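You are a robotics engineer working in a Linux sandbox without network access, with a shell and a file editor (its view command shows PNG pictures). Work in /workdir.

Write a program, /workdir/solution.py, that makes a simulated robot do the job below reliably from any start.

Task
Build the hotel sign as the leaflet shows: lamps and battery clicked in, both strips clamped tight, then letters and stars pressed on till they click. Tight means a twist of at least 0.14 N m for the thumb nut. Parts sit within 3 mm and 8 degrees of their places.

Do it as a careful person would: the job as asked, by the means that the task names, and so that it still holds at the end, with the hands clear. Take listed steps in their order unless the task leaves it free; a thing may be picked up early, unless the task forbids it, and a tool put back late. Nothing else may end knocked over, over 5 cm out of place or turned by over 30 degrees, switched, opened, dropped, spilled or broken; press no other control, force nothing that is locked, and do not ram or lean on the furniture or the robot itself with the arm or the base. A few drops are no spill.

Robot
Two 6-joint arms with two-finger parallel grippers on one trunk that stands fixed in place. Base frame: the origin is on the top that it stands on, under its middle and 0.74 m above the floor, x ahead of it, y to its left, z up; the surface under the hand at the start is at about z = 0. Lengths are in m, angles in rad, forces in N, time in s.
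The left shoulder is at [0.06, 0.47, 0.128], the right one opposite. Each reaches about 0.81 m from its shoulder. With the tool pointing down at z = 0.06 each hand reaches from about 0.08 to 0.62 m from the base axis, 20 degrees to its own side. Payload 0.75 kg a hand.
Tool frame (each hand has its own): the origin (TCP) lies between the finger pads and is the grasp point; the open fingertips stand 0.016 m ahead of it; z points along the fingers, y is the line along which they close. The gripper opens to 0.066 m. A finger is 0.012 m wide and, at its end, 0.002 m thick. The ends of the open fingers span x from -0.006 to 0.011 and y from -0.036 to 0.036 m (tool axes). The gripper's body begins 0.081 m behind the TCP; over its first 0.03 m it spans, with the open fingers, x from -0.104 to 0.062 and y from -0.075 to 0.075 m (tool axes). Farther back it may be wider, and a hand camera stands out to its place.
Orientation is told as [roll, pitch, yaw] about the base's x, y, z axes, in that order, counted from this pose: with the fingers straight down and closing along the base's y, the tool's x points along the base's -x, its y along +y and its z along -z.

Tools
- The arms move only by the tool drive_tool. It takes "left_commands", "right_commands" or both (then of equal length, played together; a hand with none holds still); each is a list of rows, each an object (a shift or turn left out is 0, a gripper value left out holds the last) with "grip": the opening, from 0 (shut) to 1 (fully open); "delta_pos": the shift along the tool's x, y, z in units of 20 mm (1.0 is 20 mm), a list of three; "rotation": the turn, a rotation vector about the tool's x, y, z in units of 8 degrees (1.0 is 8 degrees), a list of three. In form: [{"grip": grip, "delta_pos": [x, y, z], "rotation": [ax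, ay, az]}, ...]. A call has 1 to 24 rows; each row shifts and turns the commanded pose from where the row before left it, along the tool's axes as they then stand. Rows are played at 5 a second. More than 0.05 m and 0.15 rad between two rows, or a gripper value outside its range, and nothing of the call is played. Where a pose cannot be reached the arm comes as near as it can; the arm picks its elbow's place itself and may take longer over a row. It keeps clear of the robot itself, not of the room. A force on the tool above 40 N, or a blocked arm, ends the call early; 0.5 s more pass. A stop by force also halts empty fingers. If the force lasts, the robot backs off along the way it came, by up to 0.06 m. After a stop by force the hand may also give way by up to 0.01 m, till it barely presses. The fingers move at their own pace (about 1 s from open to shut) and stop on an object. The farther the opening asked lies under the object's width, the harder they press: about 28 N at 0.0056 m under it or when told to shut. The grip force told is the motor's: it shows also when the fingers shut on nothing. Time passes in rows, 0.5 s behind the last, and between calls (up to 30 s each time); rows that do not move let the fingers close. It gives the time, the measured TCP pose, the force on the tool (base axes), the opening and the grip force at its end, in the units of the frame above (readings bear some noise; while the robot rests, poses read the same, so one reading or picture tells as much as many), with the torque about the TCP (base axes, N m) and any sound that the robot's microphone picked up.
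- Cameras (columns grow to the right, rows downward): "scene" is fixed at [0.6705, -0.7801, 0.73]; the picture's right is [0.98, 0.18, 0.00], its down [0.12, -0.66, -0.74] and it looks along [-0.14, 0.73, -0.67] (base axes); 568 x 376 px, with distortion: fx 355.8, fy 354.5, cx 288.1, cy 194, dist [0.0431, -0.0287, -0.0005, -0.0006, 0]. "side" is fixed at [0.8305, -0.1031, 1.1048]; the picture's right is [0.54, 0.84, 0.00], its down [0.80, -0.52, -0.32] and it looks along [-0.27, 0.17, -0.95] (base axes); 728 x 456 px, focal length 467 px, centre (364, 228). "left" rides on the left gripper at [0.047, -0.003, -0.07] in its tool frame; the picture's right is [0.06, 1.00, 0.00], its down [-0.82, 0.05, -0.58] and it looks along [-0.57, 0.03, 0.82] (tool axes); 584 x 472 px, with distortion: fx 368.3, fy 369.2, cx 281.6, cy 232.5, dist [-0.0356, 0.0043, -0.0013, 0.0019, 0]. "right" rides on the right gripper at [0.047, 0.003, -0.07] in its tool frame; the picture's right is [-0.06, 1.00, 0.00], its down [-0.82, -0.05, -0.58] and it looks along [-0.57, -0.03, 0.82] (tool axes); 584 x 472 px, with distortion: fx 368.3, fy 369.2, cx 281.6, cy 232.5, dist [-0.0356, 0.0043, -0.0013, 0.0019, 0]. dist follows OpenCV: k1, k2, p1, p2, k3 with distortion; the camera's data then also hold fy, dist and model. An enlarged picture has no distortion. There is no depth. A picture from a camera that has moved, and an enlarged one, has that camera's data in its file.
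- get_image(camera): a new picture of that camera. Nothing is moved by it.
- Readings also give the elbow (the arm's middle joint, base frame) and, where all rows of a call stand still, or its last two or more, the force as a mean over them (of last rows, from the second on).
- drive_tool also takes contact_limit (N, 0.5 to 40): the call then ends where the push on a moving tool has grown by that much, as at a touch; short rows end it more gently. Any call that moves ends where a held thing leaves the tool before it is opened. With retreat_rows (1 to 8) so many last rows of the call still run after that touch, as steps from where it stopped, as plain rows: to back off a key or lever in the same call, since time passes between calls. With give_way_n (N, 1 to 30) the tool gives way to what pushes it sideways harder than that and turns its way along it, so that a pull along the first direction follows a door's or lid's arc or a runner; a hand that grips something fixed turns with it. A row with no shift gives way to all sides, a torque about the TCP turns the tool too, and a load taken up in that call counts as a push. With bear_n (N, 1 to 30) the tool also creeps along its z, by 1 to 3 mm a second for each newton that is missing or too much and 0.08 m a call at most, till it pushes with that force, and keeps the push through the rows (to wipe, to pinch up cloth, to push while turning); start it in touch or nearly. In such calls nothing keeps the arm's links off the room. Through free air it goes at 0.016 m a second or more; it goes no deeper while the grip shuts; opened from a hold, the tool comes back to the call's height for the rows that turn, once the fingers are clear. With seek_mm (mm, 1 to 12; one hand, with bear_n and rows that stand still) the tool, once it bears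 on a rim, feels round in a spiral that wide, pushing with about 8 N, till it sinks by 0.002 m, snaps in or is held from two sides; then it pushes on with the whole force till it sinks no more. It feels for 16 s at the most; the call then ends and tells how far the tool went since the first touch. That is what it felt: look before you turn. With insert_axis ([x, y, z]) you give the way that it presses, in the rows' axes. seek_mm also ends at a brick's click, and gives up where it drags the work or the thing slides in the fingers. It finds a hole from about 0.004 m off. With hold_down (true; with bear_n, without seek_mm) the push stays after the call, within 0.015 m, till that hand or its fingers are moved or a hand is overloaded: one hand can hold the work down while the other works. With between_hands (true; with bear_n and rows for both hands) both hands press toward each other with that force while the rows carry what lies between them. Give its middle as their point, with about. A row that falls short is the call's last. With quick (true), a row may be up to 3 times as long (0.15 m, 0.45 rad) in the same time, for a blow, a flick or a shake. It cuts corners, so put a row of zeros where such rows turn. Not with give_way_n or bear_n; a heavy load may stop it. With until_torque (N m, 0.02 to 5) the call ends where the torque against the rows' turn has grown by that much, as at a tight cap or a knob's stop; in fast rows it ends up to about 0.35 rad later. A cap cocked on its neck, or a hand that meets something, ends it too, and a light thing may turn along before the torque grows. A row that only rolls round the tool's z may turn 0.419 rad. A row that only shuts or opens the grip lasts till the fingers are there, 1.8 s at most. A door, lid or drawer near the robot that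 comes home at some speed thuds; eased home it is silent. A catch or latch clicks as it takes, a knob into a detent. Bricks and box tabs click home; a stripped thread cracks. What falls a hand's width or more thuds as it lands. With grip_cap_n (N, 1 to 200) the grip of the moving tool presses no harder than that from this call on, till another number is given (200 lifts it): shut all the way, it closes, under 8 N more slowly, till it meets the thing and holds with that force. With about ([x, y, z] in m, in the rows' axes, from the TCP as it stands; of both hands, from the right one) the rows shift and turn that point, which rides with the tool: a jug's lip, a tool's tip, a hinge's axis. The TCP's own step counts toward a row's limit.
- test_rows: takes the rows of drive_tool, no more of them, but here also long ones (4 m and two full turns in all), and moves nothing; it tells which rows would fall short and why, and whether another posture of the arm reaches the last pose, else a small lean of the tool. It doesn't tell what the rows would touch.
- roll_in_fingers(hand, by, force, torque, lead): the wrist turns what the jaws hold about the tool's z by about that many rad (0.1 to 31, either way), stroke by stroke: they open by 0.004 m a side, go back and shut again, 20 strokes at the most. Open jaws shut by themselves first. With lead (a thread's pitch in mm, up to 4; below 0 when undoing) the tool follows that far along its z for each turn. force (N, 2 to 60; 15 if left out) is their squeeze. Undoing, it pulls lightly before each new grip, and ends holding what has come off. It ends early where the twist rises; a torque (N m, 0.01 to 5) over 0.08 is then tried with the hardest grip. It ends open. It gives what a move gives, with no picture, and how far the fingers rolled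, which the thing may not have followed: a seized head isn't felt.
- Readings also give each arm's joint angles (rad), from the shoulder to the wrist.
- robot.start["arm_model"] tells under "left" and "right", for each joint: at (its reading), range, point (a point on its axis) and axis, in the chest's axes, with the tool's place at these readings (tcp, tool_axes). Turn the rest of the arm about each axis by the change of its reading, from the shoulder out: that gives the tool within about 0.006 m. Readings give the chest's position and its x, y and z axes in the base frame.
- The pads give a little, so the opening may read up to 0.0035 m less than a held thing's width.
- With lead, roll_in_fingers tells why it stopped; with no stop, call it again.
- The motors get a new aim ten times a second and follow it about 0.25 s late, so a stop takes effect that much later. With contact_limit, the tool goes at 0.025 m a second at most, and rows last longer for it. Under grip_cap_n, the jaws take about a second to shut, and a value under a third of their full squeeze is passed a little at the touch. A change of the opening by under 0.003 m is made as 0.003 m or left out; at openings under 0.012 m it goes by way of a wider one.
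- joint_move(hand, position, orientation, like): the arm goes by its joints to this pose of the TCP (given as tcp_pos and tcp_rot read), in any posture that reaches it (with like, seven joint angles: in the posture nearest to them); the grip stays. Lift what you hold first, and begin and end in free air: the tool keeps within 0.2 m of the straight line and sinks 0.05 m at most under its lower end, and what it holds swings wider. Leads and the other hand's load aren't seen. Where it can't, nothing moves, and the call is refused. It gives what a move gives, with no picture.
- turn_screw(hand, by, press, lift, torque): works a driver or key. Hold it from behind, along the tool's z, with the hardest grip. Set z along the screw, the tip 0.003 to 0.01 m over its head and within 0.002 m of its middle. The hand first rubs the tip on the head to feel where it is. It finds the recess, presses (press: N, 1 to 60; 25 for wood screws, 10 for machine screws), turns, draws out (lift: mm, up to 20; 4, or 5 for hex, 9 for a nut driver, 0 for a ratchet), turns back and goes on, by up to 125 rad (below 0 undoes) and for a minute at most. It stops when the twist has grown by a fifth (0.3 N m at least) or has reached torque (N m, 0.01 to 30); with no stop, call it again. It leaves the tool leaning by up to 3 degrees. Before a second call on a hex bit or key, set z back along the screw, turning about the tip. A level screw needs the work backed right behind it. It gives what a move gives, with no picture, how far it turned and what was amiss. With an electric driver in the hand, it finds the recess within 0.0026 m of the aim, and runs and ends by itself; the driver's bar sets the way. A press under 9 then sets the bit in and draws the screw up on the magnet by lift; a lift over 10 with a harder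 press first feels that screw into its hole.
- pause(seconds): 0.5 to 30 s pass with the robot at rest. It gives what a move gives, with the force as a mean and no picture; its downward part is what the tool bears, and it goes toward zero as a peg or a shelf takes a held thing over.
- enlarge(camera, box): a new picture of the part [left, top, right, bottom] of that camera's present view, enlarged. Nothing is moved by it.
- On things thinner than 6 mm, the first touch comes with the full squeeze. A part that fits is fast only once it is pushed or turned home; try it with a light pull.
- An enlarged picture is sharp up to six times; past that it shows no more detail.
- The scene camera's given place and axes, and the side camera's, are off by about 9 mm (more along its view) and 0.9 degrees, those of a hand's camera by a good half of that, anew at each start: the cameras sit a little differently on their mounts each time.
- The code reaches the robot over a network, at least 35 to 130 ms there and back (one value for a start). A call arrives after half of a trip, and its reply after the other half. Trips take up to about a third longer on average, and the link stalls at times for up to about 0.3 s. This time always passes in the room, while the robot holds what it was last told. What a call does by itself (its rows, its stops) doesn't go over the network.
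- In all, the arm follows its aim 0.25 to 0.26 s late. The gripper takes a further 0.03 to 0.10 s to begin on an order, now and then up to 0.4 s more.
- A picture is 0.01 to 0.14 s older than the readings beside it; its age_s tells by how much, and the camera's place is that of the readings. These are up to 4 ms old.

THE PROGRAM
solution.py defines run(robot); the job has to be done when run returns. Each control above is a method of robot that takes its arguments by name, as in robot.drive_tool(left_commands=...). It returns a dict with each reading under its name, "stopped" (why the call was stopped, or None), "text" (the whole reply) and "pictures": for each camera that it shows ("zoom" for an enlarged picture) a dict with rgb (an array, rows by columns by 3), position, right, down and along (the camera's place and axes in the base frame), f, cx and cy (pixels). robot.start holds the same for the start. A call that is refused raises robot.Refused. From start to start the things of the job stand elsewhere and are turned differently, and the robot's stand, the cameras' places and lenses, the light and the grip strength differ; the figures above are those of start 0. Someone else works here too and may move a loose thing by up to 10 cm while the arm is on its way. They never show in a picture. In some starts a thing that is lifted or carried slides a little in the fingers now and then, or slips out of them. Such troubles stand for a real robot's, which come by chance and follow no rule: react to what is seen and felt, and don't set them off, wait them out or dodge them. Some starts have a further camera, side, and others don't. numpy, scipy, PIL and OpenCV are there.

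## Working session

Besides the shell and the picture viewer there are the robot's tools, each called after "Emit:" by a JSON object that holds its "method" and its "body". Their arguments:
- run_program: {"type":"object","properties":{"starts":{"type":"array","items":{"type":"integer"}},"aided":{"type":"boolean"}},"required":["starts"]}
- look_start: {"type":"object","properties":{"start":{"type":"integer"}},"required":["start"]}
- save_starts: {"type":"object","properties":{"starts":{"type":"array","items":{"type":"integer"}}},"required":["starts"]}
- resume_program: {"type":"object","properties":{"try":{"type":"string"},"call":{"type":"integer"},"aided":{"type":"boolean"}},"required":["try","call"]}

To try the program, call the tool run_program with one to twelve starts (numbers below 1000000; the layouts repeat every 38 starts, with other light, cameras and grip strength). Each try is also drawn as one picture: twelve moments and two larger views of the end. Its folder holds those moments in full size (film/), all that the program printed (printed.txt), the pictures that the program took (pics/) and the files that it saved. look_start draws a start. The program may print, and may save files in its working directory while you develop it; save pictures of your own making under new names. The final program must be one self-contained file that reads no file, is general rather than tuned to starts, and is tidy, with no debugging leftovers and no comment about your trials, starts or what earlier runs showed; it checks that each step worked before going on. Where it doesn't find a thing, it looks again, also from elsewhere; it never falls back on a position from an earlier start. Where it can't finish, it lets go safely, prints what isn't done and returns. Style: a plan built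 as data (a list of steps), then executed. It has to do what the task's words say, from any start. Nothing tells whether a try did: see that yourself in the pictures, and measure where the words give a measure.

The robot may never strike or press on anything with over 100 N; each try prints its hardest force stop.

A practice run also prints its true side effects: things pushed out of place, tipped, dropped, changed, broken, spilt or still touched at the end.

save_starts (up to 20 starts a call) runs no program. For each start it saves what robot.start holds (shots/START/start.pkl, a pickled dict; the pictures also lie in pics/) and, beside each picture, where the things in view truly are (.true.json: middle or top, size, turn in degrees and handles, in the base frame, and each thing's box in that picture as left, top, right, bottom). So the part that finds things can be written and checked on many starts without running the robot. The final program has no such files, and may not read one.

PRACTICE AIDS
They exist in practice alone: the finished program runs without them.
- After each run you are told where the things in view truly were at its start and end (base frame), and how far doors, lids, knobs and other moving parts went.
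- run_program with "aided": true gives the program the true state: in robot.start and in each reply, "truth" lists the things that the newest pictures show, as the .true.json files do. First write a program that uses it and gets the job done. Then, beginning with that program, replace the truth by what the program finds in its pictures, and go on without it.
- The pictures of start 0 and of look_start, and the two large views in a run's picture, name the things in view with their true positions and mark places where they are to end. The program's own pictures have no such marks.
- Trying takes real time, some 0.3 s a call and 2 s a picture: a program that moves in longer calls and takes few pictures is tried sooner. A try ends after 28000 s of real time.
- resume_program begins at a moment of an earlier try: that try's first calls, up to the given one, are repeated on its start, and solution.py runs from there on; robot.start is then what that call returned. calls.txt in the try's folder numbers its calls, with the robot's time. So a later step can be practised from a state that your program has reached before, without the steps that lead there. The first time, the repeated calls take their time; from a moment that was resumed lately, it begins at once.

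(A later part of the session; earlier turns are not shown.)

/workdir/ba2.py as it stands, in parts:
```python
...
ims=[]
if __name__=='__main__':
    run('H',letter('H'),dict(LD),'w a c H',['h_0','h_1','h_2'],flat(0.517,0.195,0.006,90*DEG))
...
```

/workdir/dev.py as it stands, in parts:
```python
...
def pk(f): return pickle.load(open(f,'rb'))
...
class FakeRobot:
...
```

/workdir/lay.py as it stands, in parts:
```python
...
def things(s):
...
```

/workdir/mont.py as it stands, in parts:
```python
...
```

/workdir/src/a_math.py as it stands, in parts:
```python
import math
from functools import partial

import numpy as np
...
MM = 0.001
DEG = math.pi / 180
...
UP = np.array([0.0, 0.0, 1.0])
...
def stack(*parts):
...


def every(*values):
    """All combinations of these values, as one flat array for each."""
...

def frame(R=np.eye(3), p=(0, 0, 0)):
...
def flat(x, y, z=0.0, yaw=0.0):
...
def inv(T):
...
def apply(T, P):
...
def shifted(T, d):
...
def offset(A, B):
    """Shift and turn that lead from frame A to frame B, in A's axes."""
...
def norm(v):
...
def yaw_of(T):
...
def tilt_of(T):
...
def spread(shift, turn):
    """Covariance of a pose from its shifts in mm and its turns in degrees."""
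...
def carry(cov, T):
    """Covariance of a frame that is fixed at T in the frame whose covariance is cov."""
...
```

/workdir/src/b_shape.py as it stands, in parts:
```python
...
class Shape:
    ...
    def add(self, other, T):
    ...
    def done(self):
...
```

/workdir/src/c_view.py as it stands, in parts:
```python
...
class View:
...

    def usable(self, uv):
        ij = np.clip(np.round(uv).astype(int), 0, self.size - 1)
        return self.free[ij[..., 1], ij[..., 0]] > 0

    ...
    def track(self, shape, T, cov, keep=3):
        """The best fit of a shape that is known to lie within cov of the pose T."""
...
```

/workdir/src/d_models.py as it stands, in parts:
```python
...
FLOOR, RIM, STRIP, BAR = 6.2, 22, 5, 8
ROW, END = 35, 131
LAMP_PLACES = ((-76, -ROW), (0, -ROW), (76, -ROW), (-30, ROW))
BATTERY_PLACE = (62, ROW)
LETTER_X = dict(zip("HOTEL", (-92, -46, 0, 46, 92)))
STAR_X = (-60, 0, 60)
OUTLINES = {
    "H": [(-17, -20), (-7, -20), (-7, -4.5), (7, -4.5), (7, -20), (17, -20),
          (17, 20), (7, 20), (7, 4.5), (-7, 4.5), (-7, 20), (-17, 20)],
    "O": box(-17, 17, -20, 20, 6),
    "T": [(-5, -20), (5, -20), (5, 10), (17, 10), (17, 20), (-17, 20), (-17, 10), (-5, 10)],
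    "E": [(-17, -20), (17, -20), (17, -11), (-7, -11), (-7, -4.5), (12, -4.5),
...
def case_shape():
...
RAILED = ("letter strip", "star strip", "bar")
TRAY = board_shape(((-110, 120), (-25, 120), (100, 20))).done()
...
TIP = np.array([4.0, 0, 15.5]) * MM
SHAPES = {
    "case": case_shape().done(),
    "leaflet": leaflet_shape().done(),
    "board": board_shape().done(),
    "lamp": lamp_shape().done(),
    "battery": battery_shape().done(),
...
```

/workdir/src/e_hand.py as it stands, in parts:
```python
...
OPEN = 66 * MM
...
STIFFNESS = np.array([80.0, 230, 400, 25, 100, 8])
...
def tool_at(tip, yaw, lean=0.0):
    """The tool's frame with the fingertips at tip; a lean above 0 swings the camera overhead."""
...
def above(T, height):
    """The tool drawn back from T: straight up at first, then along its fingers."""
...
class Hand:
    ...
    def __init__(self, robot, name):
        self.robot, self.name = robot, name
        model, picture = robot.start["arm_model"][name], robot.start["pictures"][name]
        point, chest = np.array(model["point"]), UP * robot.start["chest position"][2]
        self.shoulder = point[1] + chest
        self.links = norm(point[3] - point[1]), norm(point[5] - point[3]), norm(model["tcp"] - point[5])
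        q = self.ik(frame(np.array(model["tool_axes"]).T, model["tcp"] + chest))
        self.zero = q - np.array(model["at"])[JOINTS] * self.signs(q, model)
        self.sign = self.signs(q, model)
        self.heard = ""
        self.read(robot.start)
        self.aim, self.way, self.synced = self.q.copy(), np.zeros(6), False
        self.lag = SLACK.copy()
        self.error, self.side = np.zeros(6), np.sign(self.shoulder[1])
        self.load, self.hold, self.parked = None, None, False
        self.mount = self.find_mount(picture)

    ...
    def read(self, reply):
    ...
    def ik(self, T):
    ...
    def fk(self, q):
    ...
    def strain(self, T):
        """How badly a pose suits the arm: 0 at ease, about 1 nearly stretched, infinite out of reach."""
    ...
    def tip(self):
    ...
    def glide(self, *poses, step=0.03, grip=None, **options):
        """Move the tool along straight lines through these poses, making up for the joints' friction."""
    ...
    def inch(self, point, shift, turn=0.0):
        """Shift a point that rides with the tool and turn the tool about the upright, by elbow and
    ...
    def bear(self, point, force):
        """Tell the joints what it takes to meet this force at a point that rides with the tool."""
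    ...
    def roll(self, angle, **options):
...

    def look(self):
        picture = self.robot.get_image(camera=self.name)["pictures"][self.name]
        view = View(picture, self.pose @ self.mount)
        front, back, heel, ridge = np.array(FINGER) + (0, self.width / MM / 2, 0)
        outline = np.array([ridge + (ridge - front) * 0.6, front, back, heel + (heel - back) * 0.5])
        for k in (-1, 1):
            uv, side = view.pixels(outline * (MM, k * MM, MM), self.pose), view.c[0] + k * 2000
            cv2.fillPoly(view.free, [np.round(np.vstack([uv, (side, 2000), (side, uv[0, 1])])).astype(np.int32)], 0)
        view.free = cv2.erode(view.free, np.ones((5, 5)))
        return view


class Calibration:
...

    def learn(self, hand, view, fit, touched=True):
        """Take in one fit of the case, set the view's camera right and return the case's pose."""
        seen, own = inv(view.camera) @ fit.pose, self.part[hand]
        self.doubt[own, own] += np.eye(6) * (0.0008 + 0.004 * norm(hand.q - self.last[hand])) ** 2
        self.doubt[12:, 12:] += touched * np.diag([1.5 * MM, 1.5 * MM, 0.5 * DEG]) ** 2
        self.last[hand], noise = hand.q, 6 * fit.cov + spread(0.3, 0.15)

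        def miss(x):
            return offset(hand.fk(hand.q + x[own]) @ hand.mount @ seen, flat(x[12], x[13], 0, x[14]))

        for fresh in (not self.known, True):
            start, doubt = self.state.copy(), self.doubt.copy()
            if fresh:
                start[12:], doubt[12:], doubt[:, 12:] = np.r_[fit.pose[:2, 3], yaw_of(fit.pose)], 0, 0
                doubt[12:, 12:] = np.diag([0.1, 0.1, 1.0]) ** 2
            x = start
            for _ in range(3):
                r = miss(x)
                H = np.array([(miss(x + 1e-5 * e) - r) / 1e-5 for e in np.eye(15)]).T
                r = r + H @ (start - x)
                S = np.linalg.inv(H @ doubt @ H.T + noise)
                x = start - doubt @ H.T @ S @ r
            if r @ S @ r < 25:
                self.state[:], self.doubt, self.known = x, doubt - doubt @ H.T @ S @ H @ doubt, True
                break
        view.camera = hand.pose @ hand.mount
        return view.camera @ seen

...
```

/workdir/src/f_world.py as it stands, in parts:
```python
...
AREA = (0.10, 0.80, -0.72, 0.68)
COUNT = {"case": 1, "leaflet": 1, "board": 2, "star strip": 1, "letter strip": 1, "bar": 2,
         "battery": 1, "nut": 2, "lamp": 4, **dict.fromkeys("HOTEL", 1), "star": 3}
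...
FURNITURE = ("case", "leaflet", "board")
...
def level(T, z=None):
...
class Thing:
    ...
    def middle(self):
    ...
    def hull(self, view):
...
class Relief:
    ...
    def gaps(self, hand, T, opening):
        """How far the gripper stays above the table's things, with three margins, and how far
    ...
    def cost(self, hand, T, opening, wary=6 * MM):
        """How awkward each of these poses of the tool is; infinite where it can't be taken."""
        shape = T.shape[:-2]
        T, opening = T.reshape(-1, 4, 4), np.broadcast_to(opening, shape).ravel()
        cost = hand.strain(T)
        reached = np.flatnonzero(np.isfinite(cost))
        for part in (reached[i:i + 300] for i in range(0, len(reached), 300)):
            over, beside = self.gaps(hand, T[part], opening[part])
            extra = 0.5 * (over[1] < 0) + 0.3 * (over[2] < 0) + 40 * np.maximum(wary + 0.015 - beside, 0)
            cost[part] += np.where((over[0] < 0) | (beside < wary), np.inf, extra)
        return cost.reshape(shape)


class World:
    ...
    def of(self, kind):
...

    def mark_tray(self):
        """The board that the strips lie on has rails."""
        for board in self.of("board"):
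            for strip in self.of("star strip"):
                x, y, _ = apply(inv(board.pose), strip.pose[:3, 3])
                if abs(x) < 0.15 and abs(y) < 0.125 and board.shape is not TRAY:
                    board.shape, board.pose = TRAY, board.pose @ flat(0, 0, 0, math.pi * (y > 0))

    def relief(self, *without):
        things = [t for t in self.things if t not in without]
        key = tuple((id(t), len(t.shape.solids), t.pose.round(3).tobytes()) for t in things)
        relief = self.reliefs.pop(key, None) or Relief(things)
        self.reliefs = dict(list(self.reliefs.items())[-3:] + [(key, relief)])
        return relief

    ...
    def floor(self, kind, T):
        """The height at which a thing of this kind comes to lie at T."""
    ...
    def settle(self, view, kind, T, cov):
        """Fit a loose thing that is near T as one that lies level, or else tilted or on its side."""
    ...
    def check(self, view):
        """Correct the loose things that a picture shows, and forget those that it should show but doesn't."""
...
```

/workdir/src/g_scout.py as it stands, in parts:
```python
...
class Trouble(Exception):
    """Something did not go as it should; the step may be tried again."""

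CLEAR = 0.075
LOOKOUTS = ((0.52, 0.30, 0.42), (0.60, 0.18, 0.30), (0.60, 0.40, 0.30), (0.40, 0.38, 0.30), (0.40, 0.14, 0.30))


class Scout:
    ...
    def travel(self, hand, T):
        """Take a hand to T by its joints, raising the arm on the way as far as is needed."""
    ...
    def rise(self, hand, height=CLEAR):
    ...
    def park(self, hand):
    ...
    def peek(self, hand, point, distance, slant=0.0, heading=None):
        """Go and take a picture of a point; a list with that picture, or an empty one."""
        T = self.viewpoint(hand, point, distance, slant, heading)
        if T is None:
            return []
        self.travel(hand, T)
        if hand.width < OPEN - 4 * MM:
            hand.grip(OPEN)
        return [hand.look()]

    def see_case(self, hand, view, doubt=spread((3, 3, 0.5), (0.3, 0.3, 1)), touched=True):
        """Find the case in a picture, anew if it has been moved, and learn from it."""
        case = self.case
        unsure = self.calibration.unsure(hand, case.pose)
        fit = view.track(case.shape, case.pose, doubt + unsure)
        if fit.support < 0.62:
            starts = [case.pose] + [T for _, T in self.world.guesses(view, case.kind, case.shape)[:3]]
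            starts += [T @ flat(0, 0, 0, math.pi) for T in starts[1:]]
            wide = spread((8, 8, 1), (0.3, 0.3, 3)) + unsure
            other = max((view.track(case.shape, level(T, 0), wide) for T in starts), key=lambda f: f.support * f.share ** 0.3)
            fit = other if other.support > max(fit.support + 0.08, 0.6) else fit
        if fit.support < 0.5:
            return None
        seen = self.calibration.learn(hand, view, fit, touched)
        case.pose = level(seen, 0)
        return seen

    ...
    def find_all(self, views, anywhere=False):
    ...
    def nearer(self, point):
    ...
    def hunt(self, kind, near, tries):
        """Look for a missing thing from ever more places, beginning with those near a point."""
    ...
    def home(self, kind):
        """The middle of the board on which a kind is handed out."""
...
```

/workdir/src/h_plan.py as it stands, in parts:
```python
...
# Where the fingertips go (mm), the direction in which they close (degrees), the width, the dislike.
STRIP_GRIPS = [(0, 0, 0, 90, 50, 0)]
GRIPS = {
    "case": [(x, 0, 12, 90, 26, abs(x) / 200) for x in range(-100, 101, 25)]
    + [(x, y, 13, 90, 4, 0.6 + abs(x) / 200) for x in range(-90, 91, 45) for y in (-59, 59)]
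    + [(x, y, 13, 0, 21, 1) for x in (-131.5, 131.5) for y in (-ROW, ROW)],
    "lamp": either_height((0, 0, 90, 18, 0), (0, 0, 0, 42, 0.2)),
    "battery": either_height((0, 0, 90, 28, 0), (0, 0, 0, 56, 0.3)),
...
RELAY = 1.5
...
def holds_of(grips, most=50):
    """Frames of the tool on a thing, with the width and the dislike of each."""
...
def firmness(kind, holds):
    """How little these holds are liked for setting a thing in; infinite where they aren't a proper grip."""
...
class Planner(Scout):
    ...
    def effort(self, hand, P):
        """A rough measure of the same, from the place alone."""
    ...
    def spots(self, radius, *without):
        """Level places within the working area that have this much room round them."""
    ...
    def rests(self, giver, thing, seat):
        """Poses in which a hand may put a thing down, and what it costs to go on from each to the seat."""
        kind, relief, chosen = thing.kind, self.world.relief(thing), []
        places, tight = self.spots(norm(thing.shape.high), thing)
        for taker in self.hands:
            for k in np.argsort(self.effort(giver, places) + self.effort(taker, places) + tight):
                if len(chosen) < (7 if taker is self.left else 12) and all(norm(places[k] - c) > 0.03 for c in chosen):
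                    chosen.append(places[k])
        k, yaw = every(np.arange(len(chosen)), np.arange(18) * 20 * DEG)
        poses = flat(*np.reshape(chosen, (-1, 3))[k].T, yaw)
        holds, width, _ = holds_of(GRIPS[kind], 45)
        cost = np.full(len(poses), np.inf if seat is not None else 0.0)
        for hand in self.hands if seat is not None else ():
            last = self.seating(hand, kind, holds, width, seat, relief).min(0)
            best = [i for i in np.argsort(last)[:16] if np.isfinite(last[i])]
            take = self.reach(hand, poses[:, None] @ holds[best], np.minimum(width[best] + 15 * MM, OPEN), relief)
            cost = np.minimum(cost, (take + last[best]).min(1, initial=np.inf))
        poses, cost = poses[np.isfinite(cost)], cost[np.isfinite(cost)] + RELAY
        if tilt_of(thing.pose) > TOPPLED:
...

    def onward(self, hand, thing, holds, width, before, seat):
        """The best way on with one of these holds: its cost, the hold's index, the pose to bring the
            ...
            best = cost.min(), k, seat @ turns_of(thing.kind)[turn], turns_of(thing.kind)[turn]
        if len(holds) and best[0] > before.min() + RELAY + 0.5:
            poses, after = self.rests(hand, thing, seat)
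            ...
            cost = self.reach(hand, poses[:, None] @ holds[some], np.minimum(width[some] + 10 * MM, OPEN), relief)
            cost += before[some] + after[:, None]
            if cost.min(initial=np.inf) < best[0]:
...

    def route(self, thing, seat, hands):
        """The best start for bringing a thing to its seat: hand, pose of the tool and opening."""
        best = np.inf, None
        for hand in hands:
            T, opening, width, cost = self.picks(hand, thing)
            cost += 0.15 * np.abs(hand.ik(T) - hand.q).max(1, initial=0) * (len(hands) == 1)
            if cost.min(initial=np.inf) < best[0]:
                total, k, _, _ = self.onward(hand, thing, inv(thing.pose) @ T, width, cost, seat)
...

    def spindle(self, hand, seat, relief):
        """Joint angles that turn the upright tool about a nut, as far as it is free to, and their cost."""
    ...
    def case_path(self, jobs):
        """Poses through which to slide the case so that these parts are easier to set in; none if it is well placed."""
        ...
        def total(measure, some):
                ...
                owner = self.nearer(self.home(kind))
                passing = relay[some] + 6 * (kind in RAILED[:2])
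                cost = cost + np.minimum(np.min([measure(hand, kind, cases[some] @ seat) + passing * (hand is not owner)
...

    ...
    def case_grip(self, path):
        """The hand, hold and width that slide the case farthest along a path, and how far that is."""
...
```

```bash
cd /workdir && python3 - <<'E'
def sub(f,a,b,n=1):
    s=open(f).read(); assert s.count(a)>=1,(f,a); open(f,'w').write(s.replace(a,b,n))
f='src/f_world.py'
sub(f,'''    def mark_tray(self):''','''    def build(self, built):
        """Note which parts are on the case, each with its seat."""
        self.built, shape = built, case_shape()
        for kind, seat in built:
            shape.add(SHAPES[kind], seat)
        self.of("case")[0].shape = shape.done()

    def mark_tray(self):''')
sub(f,"key = tuple((id(t), len(t.shape.solids), t.pose.round(3).tobytes()) for t in things)","key = tuple((t.shape, t.pose.round(3).tobytes()) for t in things)")
sub('src/c_view.py','''    def usable(self, uv):''','''    def hide(self, hull):
        cv2.fillConvexPoly(self.free, np.round(hull).astype(np.int32), 0)
        cv2.polylines(self.free, [np.round(hull).astype(np.int32)], True, 0, 7)

    def usable(self, uv):''')
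f='src/g_scout.py'
sub(f,"touched=True):\n        \"\"\"Find the case in a picture, anew if it has been moved","touched=True, anew=True):\n        \"\"\"Find the case in a picture, anew if it has been moved")
sub(f,"if fit.support < 0.62:","if anew and fit.support < 0.62:")
sub(f,'''        if hand.width < OPEN - 4 * MM:
            hand.grip(OPEN)
        return [hand.look()]''','''        hand.spread()
        return [hand.look()]''')
sub('src/e_hand.py','''    def look(self):''','''    def spread(self):
        if self.width < OPEN - 4 * MM:
            self.grip(OPEN)

    def look(self):''')
sub('src/e_hand.py',"self.load, self.hold, self.parked = None, None, False","self.load, self.hold, self.held, self.support, self.parked = None, None, 0.0, 0.0, False")
E
cat > src/i_build.py <<'E'


# ---------------------------------------------------------------- handling the parts

# How far above its seat a part first meets its pegs (mm), and how far below that it is surely on them.
ENTRY = {"lamp": (8, 4), "battery": (8, 4), "letter strip": (13, 7), "star strip": (13, 7), "bar": (20, 7),
         "nut": (12, 6), "star": (7, 4), **dict.fromkeys(OUTLINES, (7, 4))}
FEELING = np.array([(0, 0), (0, 0), (0.8, 0), (-0.8, 0), (0, 0.8), (0, -0.8)]) * MM
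PAD = frame(p=UP * 3.5 * MM - TIP)
STILL = spread((0.5, 0.3, 0.5), (0.5, 1, 0.5))
SLID = spread((3, 1.2, 3), (2, 7, 2.5))
NEAR = spread((1.5, 1.5, 1.5), (0.5, 0.5, 0.6))
LIGHT_GRIP, FULL_GRIP, TIGHT = 7, 200, 0.26


class Builder(Planner):
    """The skills. Each checks its result and raises Trouble if that isn't as it should be."""

    def __init__(self, robot):
        super().__init__(robot)
        self.scene = np.zeros(3)

    # seeing from near by

    def see_thing(self, hand, thing):
        fit = self.world.settle(hand.look(), thing.kind, thing.pose, spread((4, 4, 2.5), (0.5, 0.5, 2)))
        if fit.support < 0.55 or fit.share < 0.2:
            self.world.things.remove(thing)
            raise Trouble(f"the {thing.kind} isn't where it was")
        before, thing.pose = thing.pose, fit.pose
        return offset(before, fit.pose)

    def check_load(self, hand):
        if hand.width < hand.held - 3 * MM:
            raise Trouble(f"the {hand.load.kind} has slipped out of the fingers")

    def see_load(self, hand, doubt=STILL):
        """Find how the part lies in the fingers; gives the picture with that part blanked out."""
        self.check_load(hand)
        view, load = hand.look(), hand.load
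        fit = view.track(load.shape, hand.pose @ hand.hold, carry(doubt, PAD @ hand.hold))
        if fit.support < max(0.55, hand.support - 0.1):
            slid = view.track(load.shape, hand.pose @ hand.hold, carry(doubt + 2 * SLID, PAD @ hand.hold), 5)
            fit = slid if slid.support > fit.support + 0.08 else fit
        if fit.support < 0.4:
            raise Trouble(f"the {load.kind} can't be made out in the fingers")
        hand.hold, hand.support, load.pose = inv(hand.pose) @ fit.pose, fit.support, fit.pose
        view.hide(load.hull(view))
        return view

    def see_seat(self, hand, view, kind, seat, anew=False):
        """The frame of a seat, from the case and, for what goes on a strip, from that strip."""
        case = self.see_case(hand, view, NEAR * (4 if anew else 1), anew=anew)
        if case is None:
            raise Trouble("the case can't be made out")
        base = "star strip" if kind == "star" else "letter strip" if kind in OUTLINES else None
        if base:
            for other, place in self.world.built:
                if place[2, 3] > (RIM + 2) * MM:
                    view.hide(Thing(other, case @ place).hull(view))
            place = dict(self.world.built)[base]
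            fit = view.fit(SHAPES[base], case @ place, spread((0.7, 0.7, 0.3), (0.1, 0.1, 0.2)), (4, 3, 2))
            case = fit.pose @ flat(0, -np.sign(place[1, 3]) * ROW * MM, -RIM * MM)
        return case @ seat

    def sight(self, hand, seat, anew=False):
        return self.see_seat(hand, self.see_load(hand), hand.load.kind, seat, anew)

    # taking and putting down

    def come_down(self, hand, T, opening):
        if hand.glide(T, grip=opening, step=0.015)["stopped"]:
            raise Trouble("the fingers met something on their way down")
        miss = apply(T, TIP) - hand.tip
        if norm(miss) > 1.3 * MM:
            hand.inch(hand.tip, miss)

    def pick(self, thing, seat):
        """Take a thing in the way that suits its seat best, and give the hand that has it."""
        self.scene = thing.middle
        for _ in range(4):
            hand, T, opening = self.route(thing, seat, self.hands) or (None, None, None)
            if not hand:
                raise OutOfReach(f"no way is seen to bring the {thing.kind} to its place")
            grip = inv(thing.pose) @ T
            self.travel(hand, above(T, CLEAR))
            hand.spread()
            change = self.see_thing(hand, thing)
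            if norm(change[:3]) < 8 * MM and norm(change[3:]) < 6 * DEG:
                break
        hand.glide(above(thing.pose @ grip, 0.028))
        T, before = thing.pose @ grip, thing.middle
        change = self.see_thing(hand, thing)
        if norm(change[:3]) > 12 * MM or norm(change[3:]) > 30 * DEG:
            raise Trouble(f"the {thing.kind} lies otherwise than it seemed to")
        T = thing.pose @ grip if norm(change[3:]) < 5 * DEG else shifted(T, thing.middle - before)
        if opening < hand.width - 0.01:
            hand.grip(opening)
        self.come_down(hand, T, opening)
        hand.load, hand.hold, hand.support = thing, inv(hand.pose) @ thing.pose, 0.0
        hand.grip(0, grip_cap_n=FULL_GRIP)
        hand.held = max(hand.width, 8 * MM)
        self.check_load(hand)
        self.rise(hand, 0.11 if thing.kind in RAILED[:2] else CLEAR)
        askew = not np.isfinite(firmness(thing.kind, grip[None])[0])
        self.see_load(hand, SLID + askew * spread(1, (8, 4, 15)))
        return hand

    def let_go(self, hand):
        """Open the fingers as far as there is room for, and draw the hand back."""
        thing, hand.load = hand.load, None
        openings = np.minimum(hand.width + np.array([16, 12, 8, 5]) * MM, OPEN)
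        over, _ = self.world.relief(thing).gaps(hand, np.tile(above(hand.pose, 2 * MM), (4, 1, 1)), openings)
        hand.grip(openings[np.argmax(np.r_[over[1][:3] >= 0, True])])
        if thing:
            thing.pose = hand.pose @ hand.hold
        self.rise(hand)

    def put(self, hand, pose):
        thing, T = hand.load, pose @ inv(hand.hold)
        self.travel(hand, above(T, CLEAR))
        self.check_load(hand)
        self.scene = pose[:3, 3]
        hand.glide(above(T, 0.03), above(T, 0.01))
        hand.glide(above(T, -MM), step=0.004)
        self.let_go(hand)
        thing.pose = level(thing.pose, self.world.floor(thing.kind, level(thing.pose)))

    def fetch(self, kind, seat):
        """Get a part of this kind into a hand that can set it in; gives that hand and the seat as
        turned to suit it. On the way the part may be put down and taken anew."""
        if not self.world.of(kind):
            self.hunt(kind, self.home(kind), 40)
        if not self.world.of(kind):
            raise Trouble(f"no {kind} is to be found")
        thing = min(self.world.of(kind), key=lambda t: (t.misses, self.effort(self.nearer(t.middle), t.middle)))
        thing.misses += 1
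        for _ in range(4):
            hand = self.pick(thing, self.case.pose @ seat)
            _, _, pose, turn = self.onward(hand, thing, inv(hand.hold)[None], np.array([hand.width]), np.zeros(1),
                                           self.case.pose @ seat, 1.0)
            if turn is not None:
                return hand, seat @ turn
            if pose is None:
                raise Trouble(f"the {kind} lies badly in the fingers")
            self.put(hand, pose)
        raise OutOfReach(f"the {kind} doesn't get into a hand that reaches its place")

    # setting in

    def heights(self, thing, target):
        """How far the lowest and the highest corner of a part's underside are over its seat."""
        x, y = every(*np.array([thing.shape.low, thing.shape.high]).T * 0.7)
        z = apply(inv(target) @ thing.pose, stack(x, y, 0.0))[:, 2]
        return z.min(), z.max()

    def aim(self, hand, seat, target, height, aside):
        """Bring the part square over its seat, its lowest corner at this height."""
        thing = hand.load
        for _ in range(5):
            thing.pose = hand.pose @ hand.hold
            miss = apply(target, np.r_[aside, 0]) - thing.pose[:3, 3]
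            miss[2] = height - self.heights(thing, target)[0]
            turn = -yaw_of(inv(target) @ thing.pose) * (thing.kind != "nut")
            if norm(miss[:2]) + abs(turn) * norm(thing.shape.high) * 0.7 < 0.8 * MM and abs(miss[2]) < 2.5 * MM:
                break
            hand.inch(thing.pose[:3, 3], miss, turn)
            target = self.sight(hand, seat)
        return target, miss, turn

    def lower(self, hand, seat, target, height):
        """Lower the part straight toward this height over its seat; gives the seat's frame as seen then."""
        thing = hand.load
        thing.pose = hand.pose @ hand.hold
        miss = target[:3, 3] - thing.pose[:3, 3]
        hand.inch(thing.pose[:3, 3], np.r_[miss[:2], height - self.heights(thing, target)[1]])
        return self.sight(hand, seat)

    def enter(self, hand, seat, finish):
        """Thread the held part onto its pegs, then let finish bring it home; try again where either fails."""
        thing = hand.load
        top, depth = np.array(ENTRY[thing.kind]) * MM
        self.travel(hand, above(self.case.pose @ seat @ inv(hand.hold), CLEAR))
        self.scene = apply(self.case.pose, seat[:3, 3])
        target = self.sight(hand, seat, anew=True)
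        for attempt, aside in enumerate(FEELING):
            if attempt == 0 or tilt_of(inv(target) @ thing.pose) > 3 * DEG or np.ptp(self.heights(thing, target)) > 4 * MM:
                for height in (top + 0.02, top + 0.006):
                    if not np.isfinite(firmness(thing.kind, inv(hand.hold)[None])[0]):
                        raise Trouble(f"the {thing.kind} has slid in the fingers")
                    T = above(target @ inv(hand.hold), height)
                    if not np.isfinite(hand.strain(T)):
                        raise Trouble(f"the place of the {thing.kind} is no longer within reach")
                    hand.glide(T, step=0.015)
                    target = self.sight(hand, seat)
            target, _, _ = self.aim(hand, seat, target, top + 0.0035, aside)
            target = self.lower(hand, seat, shifted(target, target[:3, :2] @ aside), top - depth)
            if finish(hand, seat, target):
                return
            target = self.lower(hand, seat, self.sight(hand, seat), top + 0.005)
        raise Trouble(f"the {thing.kind} doesn't go on")

    def press_home(self, hand, seat, target):
        thing, hand.heard, extra = hand.load, hand.heard[-0:], np.zeros(3)
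        for force in (13, 20, 26, 32, 37, 44):
            if "snap" not in hand.heard and not hand.reply["stopped"]:
                hand.bear(hand.tip, UP * force + extra)
                extra += 0.6 * (UP * force - hand.force)
        hand.bear(hand.tip, UP * 4)
        return "snap" in hand.heard and self.heights(thing, self.sight(hand, seat))[1] < 4 * MM

    def sink(self, hand, seat, target):
        thing = hand.load
        if self.heights(thing, target)[1] > (ENTRY[thing.kind][0] - 3) * MM:
            return False
        if thing.kind != "nut":
            hand.glide(above(target @ inv(hand.hold), MM), step=0.005)
        return True

    def keep(self, thing, seat):
        self.world.things.remove(thing)
        self.expected[thing.kind] -= 1
        self.world.build(self.world.built + [(thing.kind, seat)])

    # the steps

    def click(self, kind, seat):
        hand, seat = self.fetch(kind, seat)
        thing, hand.heard = hand.load, ""
        self.enter(hand, seat, self.press_home)
        self.let_go(hand)
        self.keep(thing, seat)

    def lay(self, kind, seat):
        hand, seat = self.fetch(kind, seat)
        thing = hand.load
        self.enter(hand, seat, self.sink)
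        self.let_go(hand)
        hand.spread()
        view, loose = hand.look(), spread((1, 1, 3), (1, 1, 0.5))
        fit = view.track(thing.shape, self.case.pose @ above(seat, 5 * MM * (kind == "nut")), NEAR + loose)
        thing.pose = fit.pose
        view.hide(thing.hull(view))
        camera, target = view.camera, self.see_seat(hand, view, kind, seat)
        thing.pose = view.camera @ inv(camera) @ fit.pose
        off = inv(target) @ thing.pose
        if fit.support < 0.5 or norm(off[:2, 3]) > 2.5 * MM or self.heights(thing, target)[1] > (9 if kind == "nut" else 2.5) * MM:
            raise Trouble(f"the {kind} hasn't come down on its seat")
        self.keep(thing, seat @ (flat(0, 0, off[2, 3]) if kind == "nut" else level(off, 0)))

    def over_nut(self, hand, seat, q):
        """Set the open fingers round a nut, the tool's axis on the stud; gives the nut's height over its seat."""
        view, (_, last) = hand.look(), self.world.built[-1]
        nut = Thing("nut", self.case.pose @ last)
        fit = view.track(nut.shape, nut.pose, NEAR + spread((0.5, 0.5, 1.5), 0))
        nut.pose = fit.pose
        view.hide(nut.hull(view))
        camera, target = view.camera, self.see_seat(hand, view, "nut", seat)
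        height = (inv(target) @ view.camera @ inv(camera) @ fit.pose)[2, 3]
        self.world.build(self.world.built[:-1] + [("nut", above(seat, height))])
        return target, height

    def tighten(self, kind, seat):
        relief = self.world.relief()
        hand = min(self.hands, key=lambda h: self.spindle(h, self.case.pose @ seat, relief)[1])
        q, cost = self.spindle(hand, self.case.pose @ seat, relief)
        if not np.isfinite(cost):
            raise OutOfReach("no hand can turn the nut where it is")
        self.scene = apply(self.case.pose, seat[:3, 3])
        first, last = q[[0, -1], 5] - hand.error[5]
        self.travel(hand, above(hand.fk(q[0]), 0.06))
        hand.spread()
        turned = hand.fk(q[0])[:3, :3]
        for height in (0.025, 0):
            target, _ = self.over_nut(hand, seat, q)
            hand.glide(frame(turned, target[:3, 3] + UP * (TIP[2] + 4 * MM + height)), grip=32 * MM, step=0.015)
        down = False
        for _ in range(16):
            for _ in range(3):
                target, height = self.over_nut(hand, seat, q)
                point = apply(hand.pose, UP * TIP[2])
                miss = target[:3, 3] + UP * 4 * MM - point
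                if norm(miss * (1, 1, 0.5)) < 1.0 * MM:
                    break
                hand.inch(point, miss)
            if down and self.twist(hand, last):
                self.let_go(hand)
                self.world.build(self.world.built[:-1] + [("nut", seat)])
                return
            if not down:
                hand.grip(0, grip_cap_n=LIGHT_GRIP)
                hand.roll(last)
                down = hand.aim[5] - hand.q[5] > 0.01 or height < 0.8 * MM
            hand.roll(hand.q[5])
            hand.grip(32 * MM, grip_cap_n=FULL_GRIP)
            hand.roll(first)
        raise Trouble("the nut doesn't come tight")

    def twist(self, hand, last):
        """Turn the nut with the full grip till it is tight or the wrist is at its end."""
        hand.grip(0, grip_cap_n=FULL_GRIP)
        for _ in range(40):
            hand.roll(hand.q[5] + 1.3 * TIGHT / STIFFNESS[5])
            if (hand.aim[5] - hand.q[5]) * STIFFNESS[5] > TIGHT:
                hand.roll(hand.q[5])
                return True
        return False

    def bring(self, jobs):
        """Slide the case to where the hands reach the places of these parts with ease."""
        for _ in range(5):
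            path = self.case_path(jobs)
            hand, hold, width, count = self.case_grip(path) if path else (None,) * 4
            if not hand:
                return
            start, opening = self.case.pose, min(width + 12 * MM, OPEN)
            self.scene = start[:3, 3]
            self.travel(hand, above(start @ hold, CLEAR))
            hand.spread()
            case = self.see_seat(hand, hand.look(), "case", np.eye(4), anew=True)
            if norm(offset(start, case)[:2]) > 0.012 or abs(yaw_of(inv(start) @ case)) > 5 * DEG:
                continue
            hand.glide(above(case @ hold, 0.028), grip=opening)
            self.come_down(hand, self.see_seat(hand, hand.look(), "case", np.eye(4)) @ hold, opening)
            hold = inv(self.case.pose) @ hand.pose
            hand.grip(0, grip_cap_n=FULL_GRIP)
            if abs(hand.width - width) < 4 * MM:
                hand.glide(*(pose @ hold for pose in path[:count]), step=0.013)
                self.case.pose = level(hand.pose @ inv(hold), 0)
            hand.grip(opening)
            self.rise(hand)
            self.look_at_case(hand)

    def look_at_case(self, hand):
        for slant in (25, 40, 10):
            for view in self.peek(hand, self.case.pose[:3, 3], 0.25, slant * DEG):
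                if self.see_case(hand, view, spread((5, 5, 1), (0.3, 0.3, 5))) is not None:
                    return
        raise Trouble("the case can't be made out")

    def clear(self):
        for hand in self.hands:
            self.park(hand)

    # after trouble

    def set_aside(self, hand):
        """Put down what a hand holds, on a free spot if one is within reach, else where it is."""
        thing = hand.load
        if hand.width > hand.held - 3 * MM:
            self.rise(hand)
            _, _, pose, _ = self.onward(hand, thing, inv(hand.hold)[None], np.array([hand.width]), np.zeros(1), None)
            if pose is not None:
                return self.put(hand, pose)
            hand.glide(shifted(hand.pose, -UP * hand.tip[2]), step=0.004, contact_limit=12)
        else:
            self.scene = hand.tip
        self.let_go(hand)
        self.world.things.remove(thing)

    def recover(self):
        """Empty the hands and look again at the case and at the place where things went wrong."""
        for hand in self.hands:
            if hand.load:
                self.set_aside(hand)
            elif hand.tip[2] < CLEAR - 0.01:
                self.let_go(hand)
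        if not self.world.of("case"):
            return
        self.look_at_case(self.nearer(self.case.middle))
        hand = self.nearer(self.scene)
        for view in self.peek(hand, self.scene * (1, 1, 0), 0.28):
            self.world.check(view)
            self.find_all([view], anywhere=True)
        for kind in self.expected:
            if kind not in FURNITURE:
                self.hunt(kind, self.scene, 6)
E
cat > src/j_run.py <<'E'


# ---------------------------------------------------------------- the plan

Step = namedtuple("Step", "title skill arguments")


def make_plan():
    def places(kind, z, *xys):
        return [(kind, flat(x * MM, y * MM, z * MM)) for x, y in xys]

    lamps, battery = places("lamp", FLOOR, *LAMP_PLACES), places("battery", FLOOR, BATTERY_PLACE)
    strips = places("letter strip", RIM, (0, -ROW)) + places("star strip", RIM, (0, ROW))
    bars = places("bar", RIM + STRIP, (-END, 0), (END, 0))
    nuts = places("nut", RIM + STRIP + BAR, (-END, 0), (END, 0))
    letters = [job for letter, x in LETTER_X.items() for job in places(letter, RIM + STRIP, (x, -ROW))]
    stars = places("star", RIM + STRIP, *((x, ROW) for x in STAR_X))
    return [
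        Step("look round", Builder.survey, ()),
        Step("set the case within reach", Builder.bring, (lamps,)),
        *(Step("click in a lamp", Builder.click, job) for job in lamps),
        Step("set the case within reach", Builder.bring, (battery + strips + bars + nuts,)),
        *(Step("click in the battery", Builder.click, job) for job in battery),
        *(Step(f"lay on the {job[0]}", Builder.lay, job) for job in strips),
        *(Step("lay on a clamp bar", Builder.lay, job) for job in bars),
        *(step for job in nuts for step in (Step("put on a thumb nut", Builder.lay, job),
                                            Step("tighten that nut", Builder.tighten, job))),
        Step("set the case within reach", Builder.bring, (letters + stars,)),
        *(Step(f"press on the {job[0]}", Builder.click, job) for job in letters + stars),
        Step("take the hands away", Builder.clear, ()),
    ]


def perform(builder, step, tries=6):
    """Do a step, with a fresh look and a new try after each trouble; tells whether it got done."""
    trouble = None
    for _ in range(tries):
        try:
            if trouble:
                builder.recover()
            if isinstance(trouble, OutOfReach):
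                builder.bring([step.arguments] * 3)
            step.skill(builder, *step.arguments)
            return True
        except (Trouble, builder.robot.Refused) as error:
            trouble = error
            print(f"{step.title}: {error}")
    return False


def run(robot):
    builder, plan = Builder(robot), make_plan()
    for k, step in enumerate(plan):
        if not perform(builder, step):
            print("Not done:", "; ".join(s.title for s in plan[k:-1]))
            perform(builder, Step("let go", Builder.recover, ()), 2)
            perform(builder, plan[-1], 2)
            return
    print("The sign is built.")
E
python3 - <<'E'
def sub(f,a,b,n=1):
    s=open(f).read(); assert s.count(a)>=1,(f,a); open(f,'w').write(s.replace(a,b,n))
sub('/workdir/src/a_math.py',"import math\n","import math\nfrom collections import namedtuple\n")
sub('/workdir/src/g_scout.py','''

CLEAR = 0.075''','''

class OutOfReach(Trouble):
    """The case has to stand elsewhere for this step."""


CLEAR = 0.075''')
f='/workdir/src/h_plan.py'
sub(f,"def onward(self, hand, thing, holds, width, before, seat):","def onward(self, hand, thing, holds, width, before, seat, reluctance=0.0):")
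sub(f,"before.min() + RELAY + 0.5:","before.min() + RELAY + 0.5 + reluctance:")
sub(f,"cost += before[some] + after[:, None]","cost += before[some] + after[:, None] + reluctance")
sub(f,"            cost += 0.15 * np.abs(hand.ik(T) - hand.q).max(1, initial=0) * (len(hands) == 1)\n","            cost += 0.1 * np.abs(hand.ik(T) - hand.q).max(1, initial=0)\n")
sub(f,"def route(self, thing, seat, hands):","def route(self, thing, seat):")
sub(f,"        for hand in hands:\n            T, opening","        for hand in sorted(self.hands, key=lambda h: norm(h.shoulder - thing.middle)):\n            T, opening")
sub(f,'''        best = np.inf, None
        for hand in sorted''','''        best = np.inf, (None, None, None)
        for hand in sorted''')
sub('/workdir/src/i_build.py',"self.route(thing, seat, self.hands) or (None, None, None)","self.route(thing, seat)")
sub('/workdir/src/i_build.py',"thing, hand.heard, extra = hand.load, hand.heard[-0:], np.zeros(3)","thing, extra = hand.load, np.zeros(3)")
E
cat > tmp/plan.py <<'E'
from dev import *
import resource
def load(run):
    n=int(run.split('start')[1])%38; b=Builder(FakeRobot(n)); d=pk(f'runs/{run}/world.pkl')
    for k,T,tr in d['things']:
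        b.world.things.append(Thing(k,T))
        if tr: b.world.things[-1].shape=TRAY
    b.calibration.state[:]=d['state']; return b
def p3(T): return np.round(np.r_[T[:2,3]*1000,yaw_of(T)/DEG]).astype(int).tolist()
def lean(T): return round(math.acos(np.clip(-T[2,2],-1,1))/DEG*(1 if T[2,0]>=0 else -1))
def dry(b):
    out=[]
    for st in make_plan()[1:-1]:
        t=time.process_time()
        if st.skill is Builder.bring:
            msg=f'BRING {p3(b.case.pose)}'
            for _ in range(5):
                path=b.case_path(*st.arguments)
                if not path: break
                hand,hold,width,n=b.case_grip(path)
                if not hand: msg+=f' NOGRIP to {p3(path[-1])}'; break
                b.case.pose=path[n-1]; msg+=f' -{hand.name[0]} w{width*1000:.0f} x{apply(hold,TIP)[0]*1000:.0f} l{lean(hold)} {n}/{len(path)}-> {p3(b.case.pose)}'
            out.append('\n  '+msg+' (%.0fs)\n   '%(time.process_time()-t))
        elif st.skill is Builder.tighten:
            c=[b.spindle(h,b.case.pose@st.arguments[1],b.world.relief()) for h in b.hands]; k=int(np.argmin([x[1] for x in c])); out.append('spin %s%d/%.1f;'%('lr'[k],len(c[k][0]),c[k][1]))
        else:
            kind,seat=st.arguments
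            if not b.world.of(kind): out.append(f'no {kind};'); continue
            th=min(b.world.of(kind),key=lambda t:b.effort(b.nearer(t.middle),t.middle)); msg=kind.replace(' strip','S')
            for _ in range(4):
                hand,T,op=b.route(th,b.case.pose@seat)
                if not hand: msg+=' NOWAY'; break
                hold=inv(th.pose)@T; w=holds_of(GRIPS[kind])[1]; w=np.array([op-0.015])
                c,_,pose,turn=b.onward(hand,th,hold[None],np.array([min(holds_of(GRIPS[kind])[1],key=lambda x:abs(x+0.012-op))]),np.zeros(1),b.case.pose@seat,1.0)
                msg+=f' {hand.name[0]}{lean(T)}'
                if pose is None: msg+=' STUCK'; break
                if turn is not None: msg+='=%.1f/e%.2f'%(c,hand.ik(pose@hold)[2]); break
                th.pose=level(pose,b.world.floor(kind,pose)); msg+='>'
            b.keep(th,seat); out.append(msg+(' (%.0fs)'%(time.process_time()-t) if time.process_time()-t>6 else '')+';')
    return ' '.join(out)
if __name__=='__main__':
    for run in sys.argv[1:]:
        t=time.process_time(); print(run,dry(load(run)),'\n  cpu %.0f MB %.0f'%(time.process_time()-t,resource.getrusage(resource.RUSAGE_SELF).ru_maxrss/1024),flush=True)
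E
(python3 tmp/plan.py 017_start8 018_start22 > tmp/a.txt 2>&1 &  python3 tmp/plan.py 017_start30 018_start27 > tmp/b.txt 2>&1; wait); cat tmp/a.txt tmp/b.txt
```

```text
017_start8 
  BRING [533, -20, -106] -r w4 x89 l-23 9/12-> [508, 18, -173] -l w4 x-1 l15 4/4-> [496, 68, 179] (5s)
    lamp l23=1.0/e0.70; lamp l8=0.1/e0.83; lamp l17=0.3/e1.16; lamp l14=1.4/e0.64; 
  BRING [496, 68, 179] -l w4 x45 l8 5/12-> [521, 5, -151] -r w26 x99 l-15 7/7-> [483, -45, -98] (6s)
    battery r24=0.9/e0.91; letterS NOWAY; starS NOWAY; bar NOWAY; bar r1=0.0/e1.14; nut r15> l23=0.4/e1.05; spin l29/2.3; nut r15=0.2/e1.34; spin r29/0.0; 
  BRING [483, -45, -98] -r w50 x90 l0 4/4-> [433, 5, -83] (5s)
    H l15=0.3/e0.89; O l27=0.5/e1.32; T l15=0.2/e0.95; E l15=0.6/e0.70; L l22=1.9/e0.77; star l5=0.3/e0.80; star l22=0.5/e0.79; star l21=1.7/e0.54; 
  cpu 20 MB 197
018_start22 
  BRING [523, -130, 163] -r w26 x-1 l15 6/6-> [473, -68, -152] -r w26 x-1 l15 2/2-> [485, -43, -159] (5s)
    lamp l30=1.2/e0.68; lamp l22=0.7/e0.78; lamp l-15=1.1/e0.70; lamp l0> r15=0.6/e0.69; 
  BRING [485, -43, -159] -r w26 x24 l15 11/11-> [448, -143, 118] (4s)
    battery r-1=0.3/e1.18; letterS NOWAY; starS NOWAY; bar r1=0.0/e1.11; bar r-8=0.1/e0.94; nut r7=0.0/e1.10; spin r29/0.0; nut r15=0.2/e0.94; spin r29/0.2; 
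  BRING [448, -143, 118] -r w50 x30 l0 10/10-> [473, -18, 178] (7s)
    H l38=4.0/e0.55; O l37> l30=1.5/e0.61; T l23=0.8/e0.74; E l23> l15=0.4/e0.76; L l-23=0.8/e1.03; star l37=2.7/e0.43; star l30=0.9/e0.73; star l22=0.8/e0.81; 
  cpu 23 MB 197
017_start30 
  BRING [567, -127, 76] -r w4 x0 l8 12/22-> [530, -102, 166] -r w26 x100 l-8 10/10-> [505, -90, -119] (5s)
    lamp l34=1.4/e0.57; lamp l18> r-15=0.3/e0.99; lamp l23> r8=0.1/e0.94; lamp l16> r23=0.7/e0.83; 
  BRING [505, -90, -119] -r w26 x50 l0 5/5-> [455, -102, -89] (4s)
    battery r-7=0.4/e1.09; letterS NOWAY; starS NOWAY; bar NOWAY; bar r0=0.0/e1.35; nut r38=1.1/e0.91; spin l29/5.0; nut r23=0.4/e1.29; spin r29/0.0; 
  BRING [455, -102, -89] -r w50 x30 l0 5/5-> [505, -90, -119] (5s)
    H l29=0.7/e0.83; O NOWAY; T r-7> r8=0.2/e0.82; E l30> r-8=0.1/e1.01; L l-38> r0=0.0/e1.16; star l3> r-30=2.2/e0.70; star l15> r15=0.2/e0.84; star NOWAY; 
  cpu 21 MB 186
018_start27 
  BRING [545, 84, 175] -l w26 x49 l15 3/3-> [508, 109, -177] (3s)
    lamp l15=0.9/e0.66; lamp l9=0.2/e1.10; lamp l1=0.0/e1.15; lamp l23=1.4/e0.65; 
  BRING [508, 109, -177] -r w4 x89 l-23 9/9-> [495, 9, -110] (4s)
    battery r23=1.8/e0.62; letterS NOWAY; starS NOWAY; bar NOWAY; bar r-15=0.8/e1.16; nut r30> l15=0.2/e0.92; spin l29/3.5; nut r22=0.4/e1.20; spin r29/0.0; 
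  BRING [495, 9, -110] -r w50 x90 l0 4/4-> [445, 59, -95] (5s)
    H l8=0.0/e1.10; O l23=0.5/e1.38; T l-8> l-8=0.1/e0.98; E l15=0.2/e0.98; L l23> l23=0.6/e0.90; star l7=0.0/e0.97; star l-5=0.2/e0.91; star l30=1.1/e1.01; 
  cpu 18 MB 194
```

```bash
cd /workdir && python3 - <<'E'
def sub(f,a,b,n=1):
    s=open(f).read(); assert s.count(a)>=1,(f,a); open(f,'w').write(s.replace(a,b,n))
f='src/h_plan.py'
sub(f,"STRIP_GRIPS = [(0, 0, 0, 90, 50, 0)]","STRIP_GRIPS = [(0, 0, 0.3, 90, 50, 0)]")
sub('src/f_world.py',"extra = 0.5 * (over[1] < 0) + 0.3 * (over[2] < 0) + 40","extra = 0.5 * (over[1] < -MM) + 0.3 * (over[2] < -MM) + 40")
sub('src/f_world.py',"np.where((over[0] < 0) | (beside < wary)","np.where((over[0] < -MM) | (beside < wary)")
sub(f,"passing = relay[some] + 6 * (kind in RAILED[:2])","passing = relay[some] + 5 * (kind in RAILED)")
sub(f,"places, tight = self.spots(norm(thing.shape.high), thing)","places, tight = self.spots(min(norm(thing.shape.high), 0.032), thing)")
sub(f,'''        holds, width, _ = holds_of(GRIPS[kind], 45)
        cost = np.full''','''        under = relief.height(apply(poses, thing.shape.point[::5]), 2)
        poses = poses[(np.abs(under - poses[:, 2:3, 3]) < 1.5 * MM).all(1)]
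        holds, width, _ = holds_of(GRIPS[kind], 45)
        cost = np.full''')
E
cat > tmp/t3.py <<'E'
import sys; sys.path.insert(0,'tmp')
from plan import *
b=load('017_start30'); th=b.world.of('O')[0]; h=b.left
print(th.pose[:3,3],tilt_of(th.pose)/DEG,yaw_of(th.pose)/DEG,h.error/DEG, norm(th.pose[:2,3]-h.shoulder[:2]), math.atan2(*(th.pose[:2,3]-h.shoulder[:2])[::-1])/DEG)
rel=b.world.relief(th)
for l in (-55,-50,-45,-40,40,45):
  for z in (0.010,0.013):
    yaw=math.atan2(*(th.pose[:2,3]-h.shoulder[:2])[::-1])+(math.pi if l<0 else 0)
    T=tool_at(np.r_[th.middle[:2],z],yaw,l*DEG)[None]
    print(l,z,h.ik(T)[0],h.strain(T),np.array(rel.gaps(h,T,0.056)[0]).ravel()*1000,rel.gaps(h,T,0.056)[1],h.strain(above(T,CLEAR)))
E
python3 tmp/t3.py
```

```text
[0.66 0.07 0.  ] 11.228119063822152 33.7026219653229 [ 0.32 -0.16 -0.13 -0.55  0.5   2.07] 0.7204367268084765 -34.120998774519705
-55 0.01 [-0.6   1.56  0.   -0.    2.54  3.14] [inf] [-2.41 -2.46 -2.46] [0.15] [inf]
-55 0.013 [-0.6   1.56  0.   -0.    2.54  3.14] [inf] [0.59 0.54 0.54] [0.15] [inf]
-50 0.01 [-0.6   1.54  0.   -0.    2.47  3.14] [inf] [-2.13 -2.13 -2.13] [0.15] [inf]
-50 0.013 [-0.6   1.54  0.   -0.    2.47  3.14] [inf] [0.87 0.87 0.87] [0.15] [inf]
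-45 0.01 [-0.6   1.53  0.   -0.    2.4   3.14] [inf] [-1.83 -1.83 -1.83] [0.15] [inf]
-45 0.013 [-0.6   1.52  0.   -0.    2.4   3.14] [inf] [1.17 1.17 1.17] [0.16] [inf]
-40 0.01 [-0.6   1.51  0.   -0.    2.33  3.14] [inf] [-1.49 -1.49 -1.49] [0.16] [inf]
-40 0.013 [-0.6   1.51  0.   -0.    2.33  3.14] [inf] [1.51 1.51 1.51] [0.16] [inf]
40 0.01 [-0.6   1.52  0.   -0.    2.32 -0.  ] [inf] [-1.43 -1.43 -1.43] [0.16] [inf]
40 0.013 [-0.6   1.52  0.   -0.    2.32 -0.  ] [inf] [1.57 1.57 1.57] [0.16] [inf]
45 0.01 [-0.6   1.53  0.   -0.    2.39 -0.  ] [inf] [-2.53 -2.53 -2.53] [0.15] [inf]
45 0.013 [-0.6   1.53  0.   -0.    2.4  -0.  ] [inf] [0.47 0.47 0.47] [0.15] [inf]
```

```bash
cd /workdir && sed -i 's/(math.pi if l<0 else 0)/(math.pi-0.2 if l>0 else 0)/; s/for z in (0.010,0.013)/for z in (0.013,)/; s/(-55,-50,-45,-40,40,45)/(-55,-50,-45,-40,-35,35,40,45)/' tmp/t3.py && python3 tmp/t3.py; python3 -c "
from dev import *
print(FakeRobot(0).start['arm_model']['left']['range'])"
```

```text
[0.66 0.07 0.  ] 11.228119063822152 33.7026219653229 [ 0.32 -0.16 -0.13 -0.55  0.5   2.07] 0.7204367268084765 -34.120998774519705
-55 0.013 [-0.6   1.11  0.89  0.01  0.18 -0.01] [inf] [-17.79 -17.79 -17.79] [0.16] [inf]
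-50 0.013 [-0.6   1.13  0.79  0.    0.35 -0.01] [0.29] [-9.52 -9.52 -9.52] [0.16] [0.]
-45 0.013 [-0.6   1.17  0.66  0.    0.52 -0.  ] [0.17] [-1.25 -1.25 -1.25] [0.17] [0.01]
-40 0.013 [-0.6   1.24  0.48  0.    0.72 -0.  ] [0.52] [1.51 1.51 1.51] [0.17] [0.15]
-35 0.013 [-0.6   1.4   0.14  0.    1.   -0.  ] [inf] [1.87 1.87 1.87] [0.17] [0.65]
35 0.013 [-0.56  1.34  0.27 -0.17  0.94 -2.84] [1.77] [1.92 1.92 1.92] [0.15] [0.51]
40 0.013 [-0.55  1.23  0.52 -0.24  0.72 -2.77] [0.42] [-7.4 -7.4 -7.4] [0.15] [0.11]
45 0.013 [-0.54  1.17  0.68 -0.35  0.54 -2.66] [0.14] [-20.03 -20.03 -20.03] [0.15] [0.]
[[-3.05433, 3.05433], [-1.81514, 1.22173], [0.0, 0.0], [0.03491, 3.10669], [-3.05433, 3.05433], [-1.8326, 2.19911], [-3.05433, 3.05433]]
```

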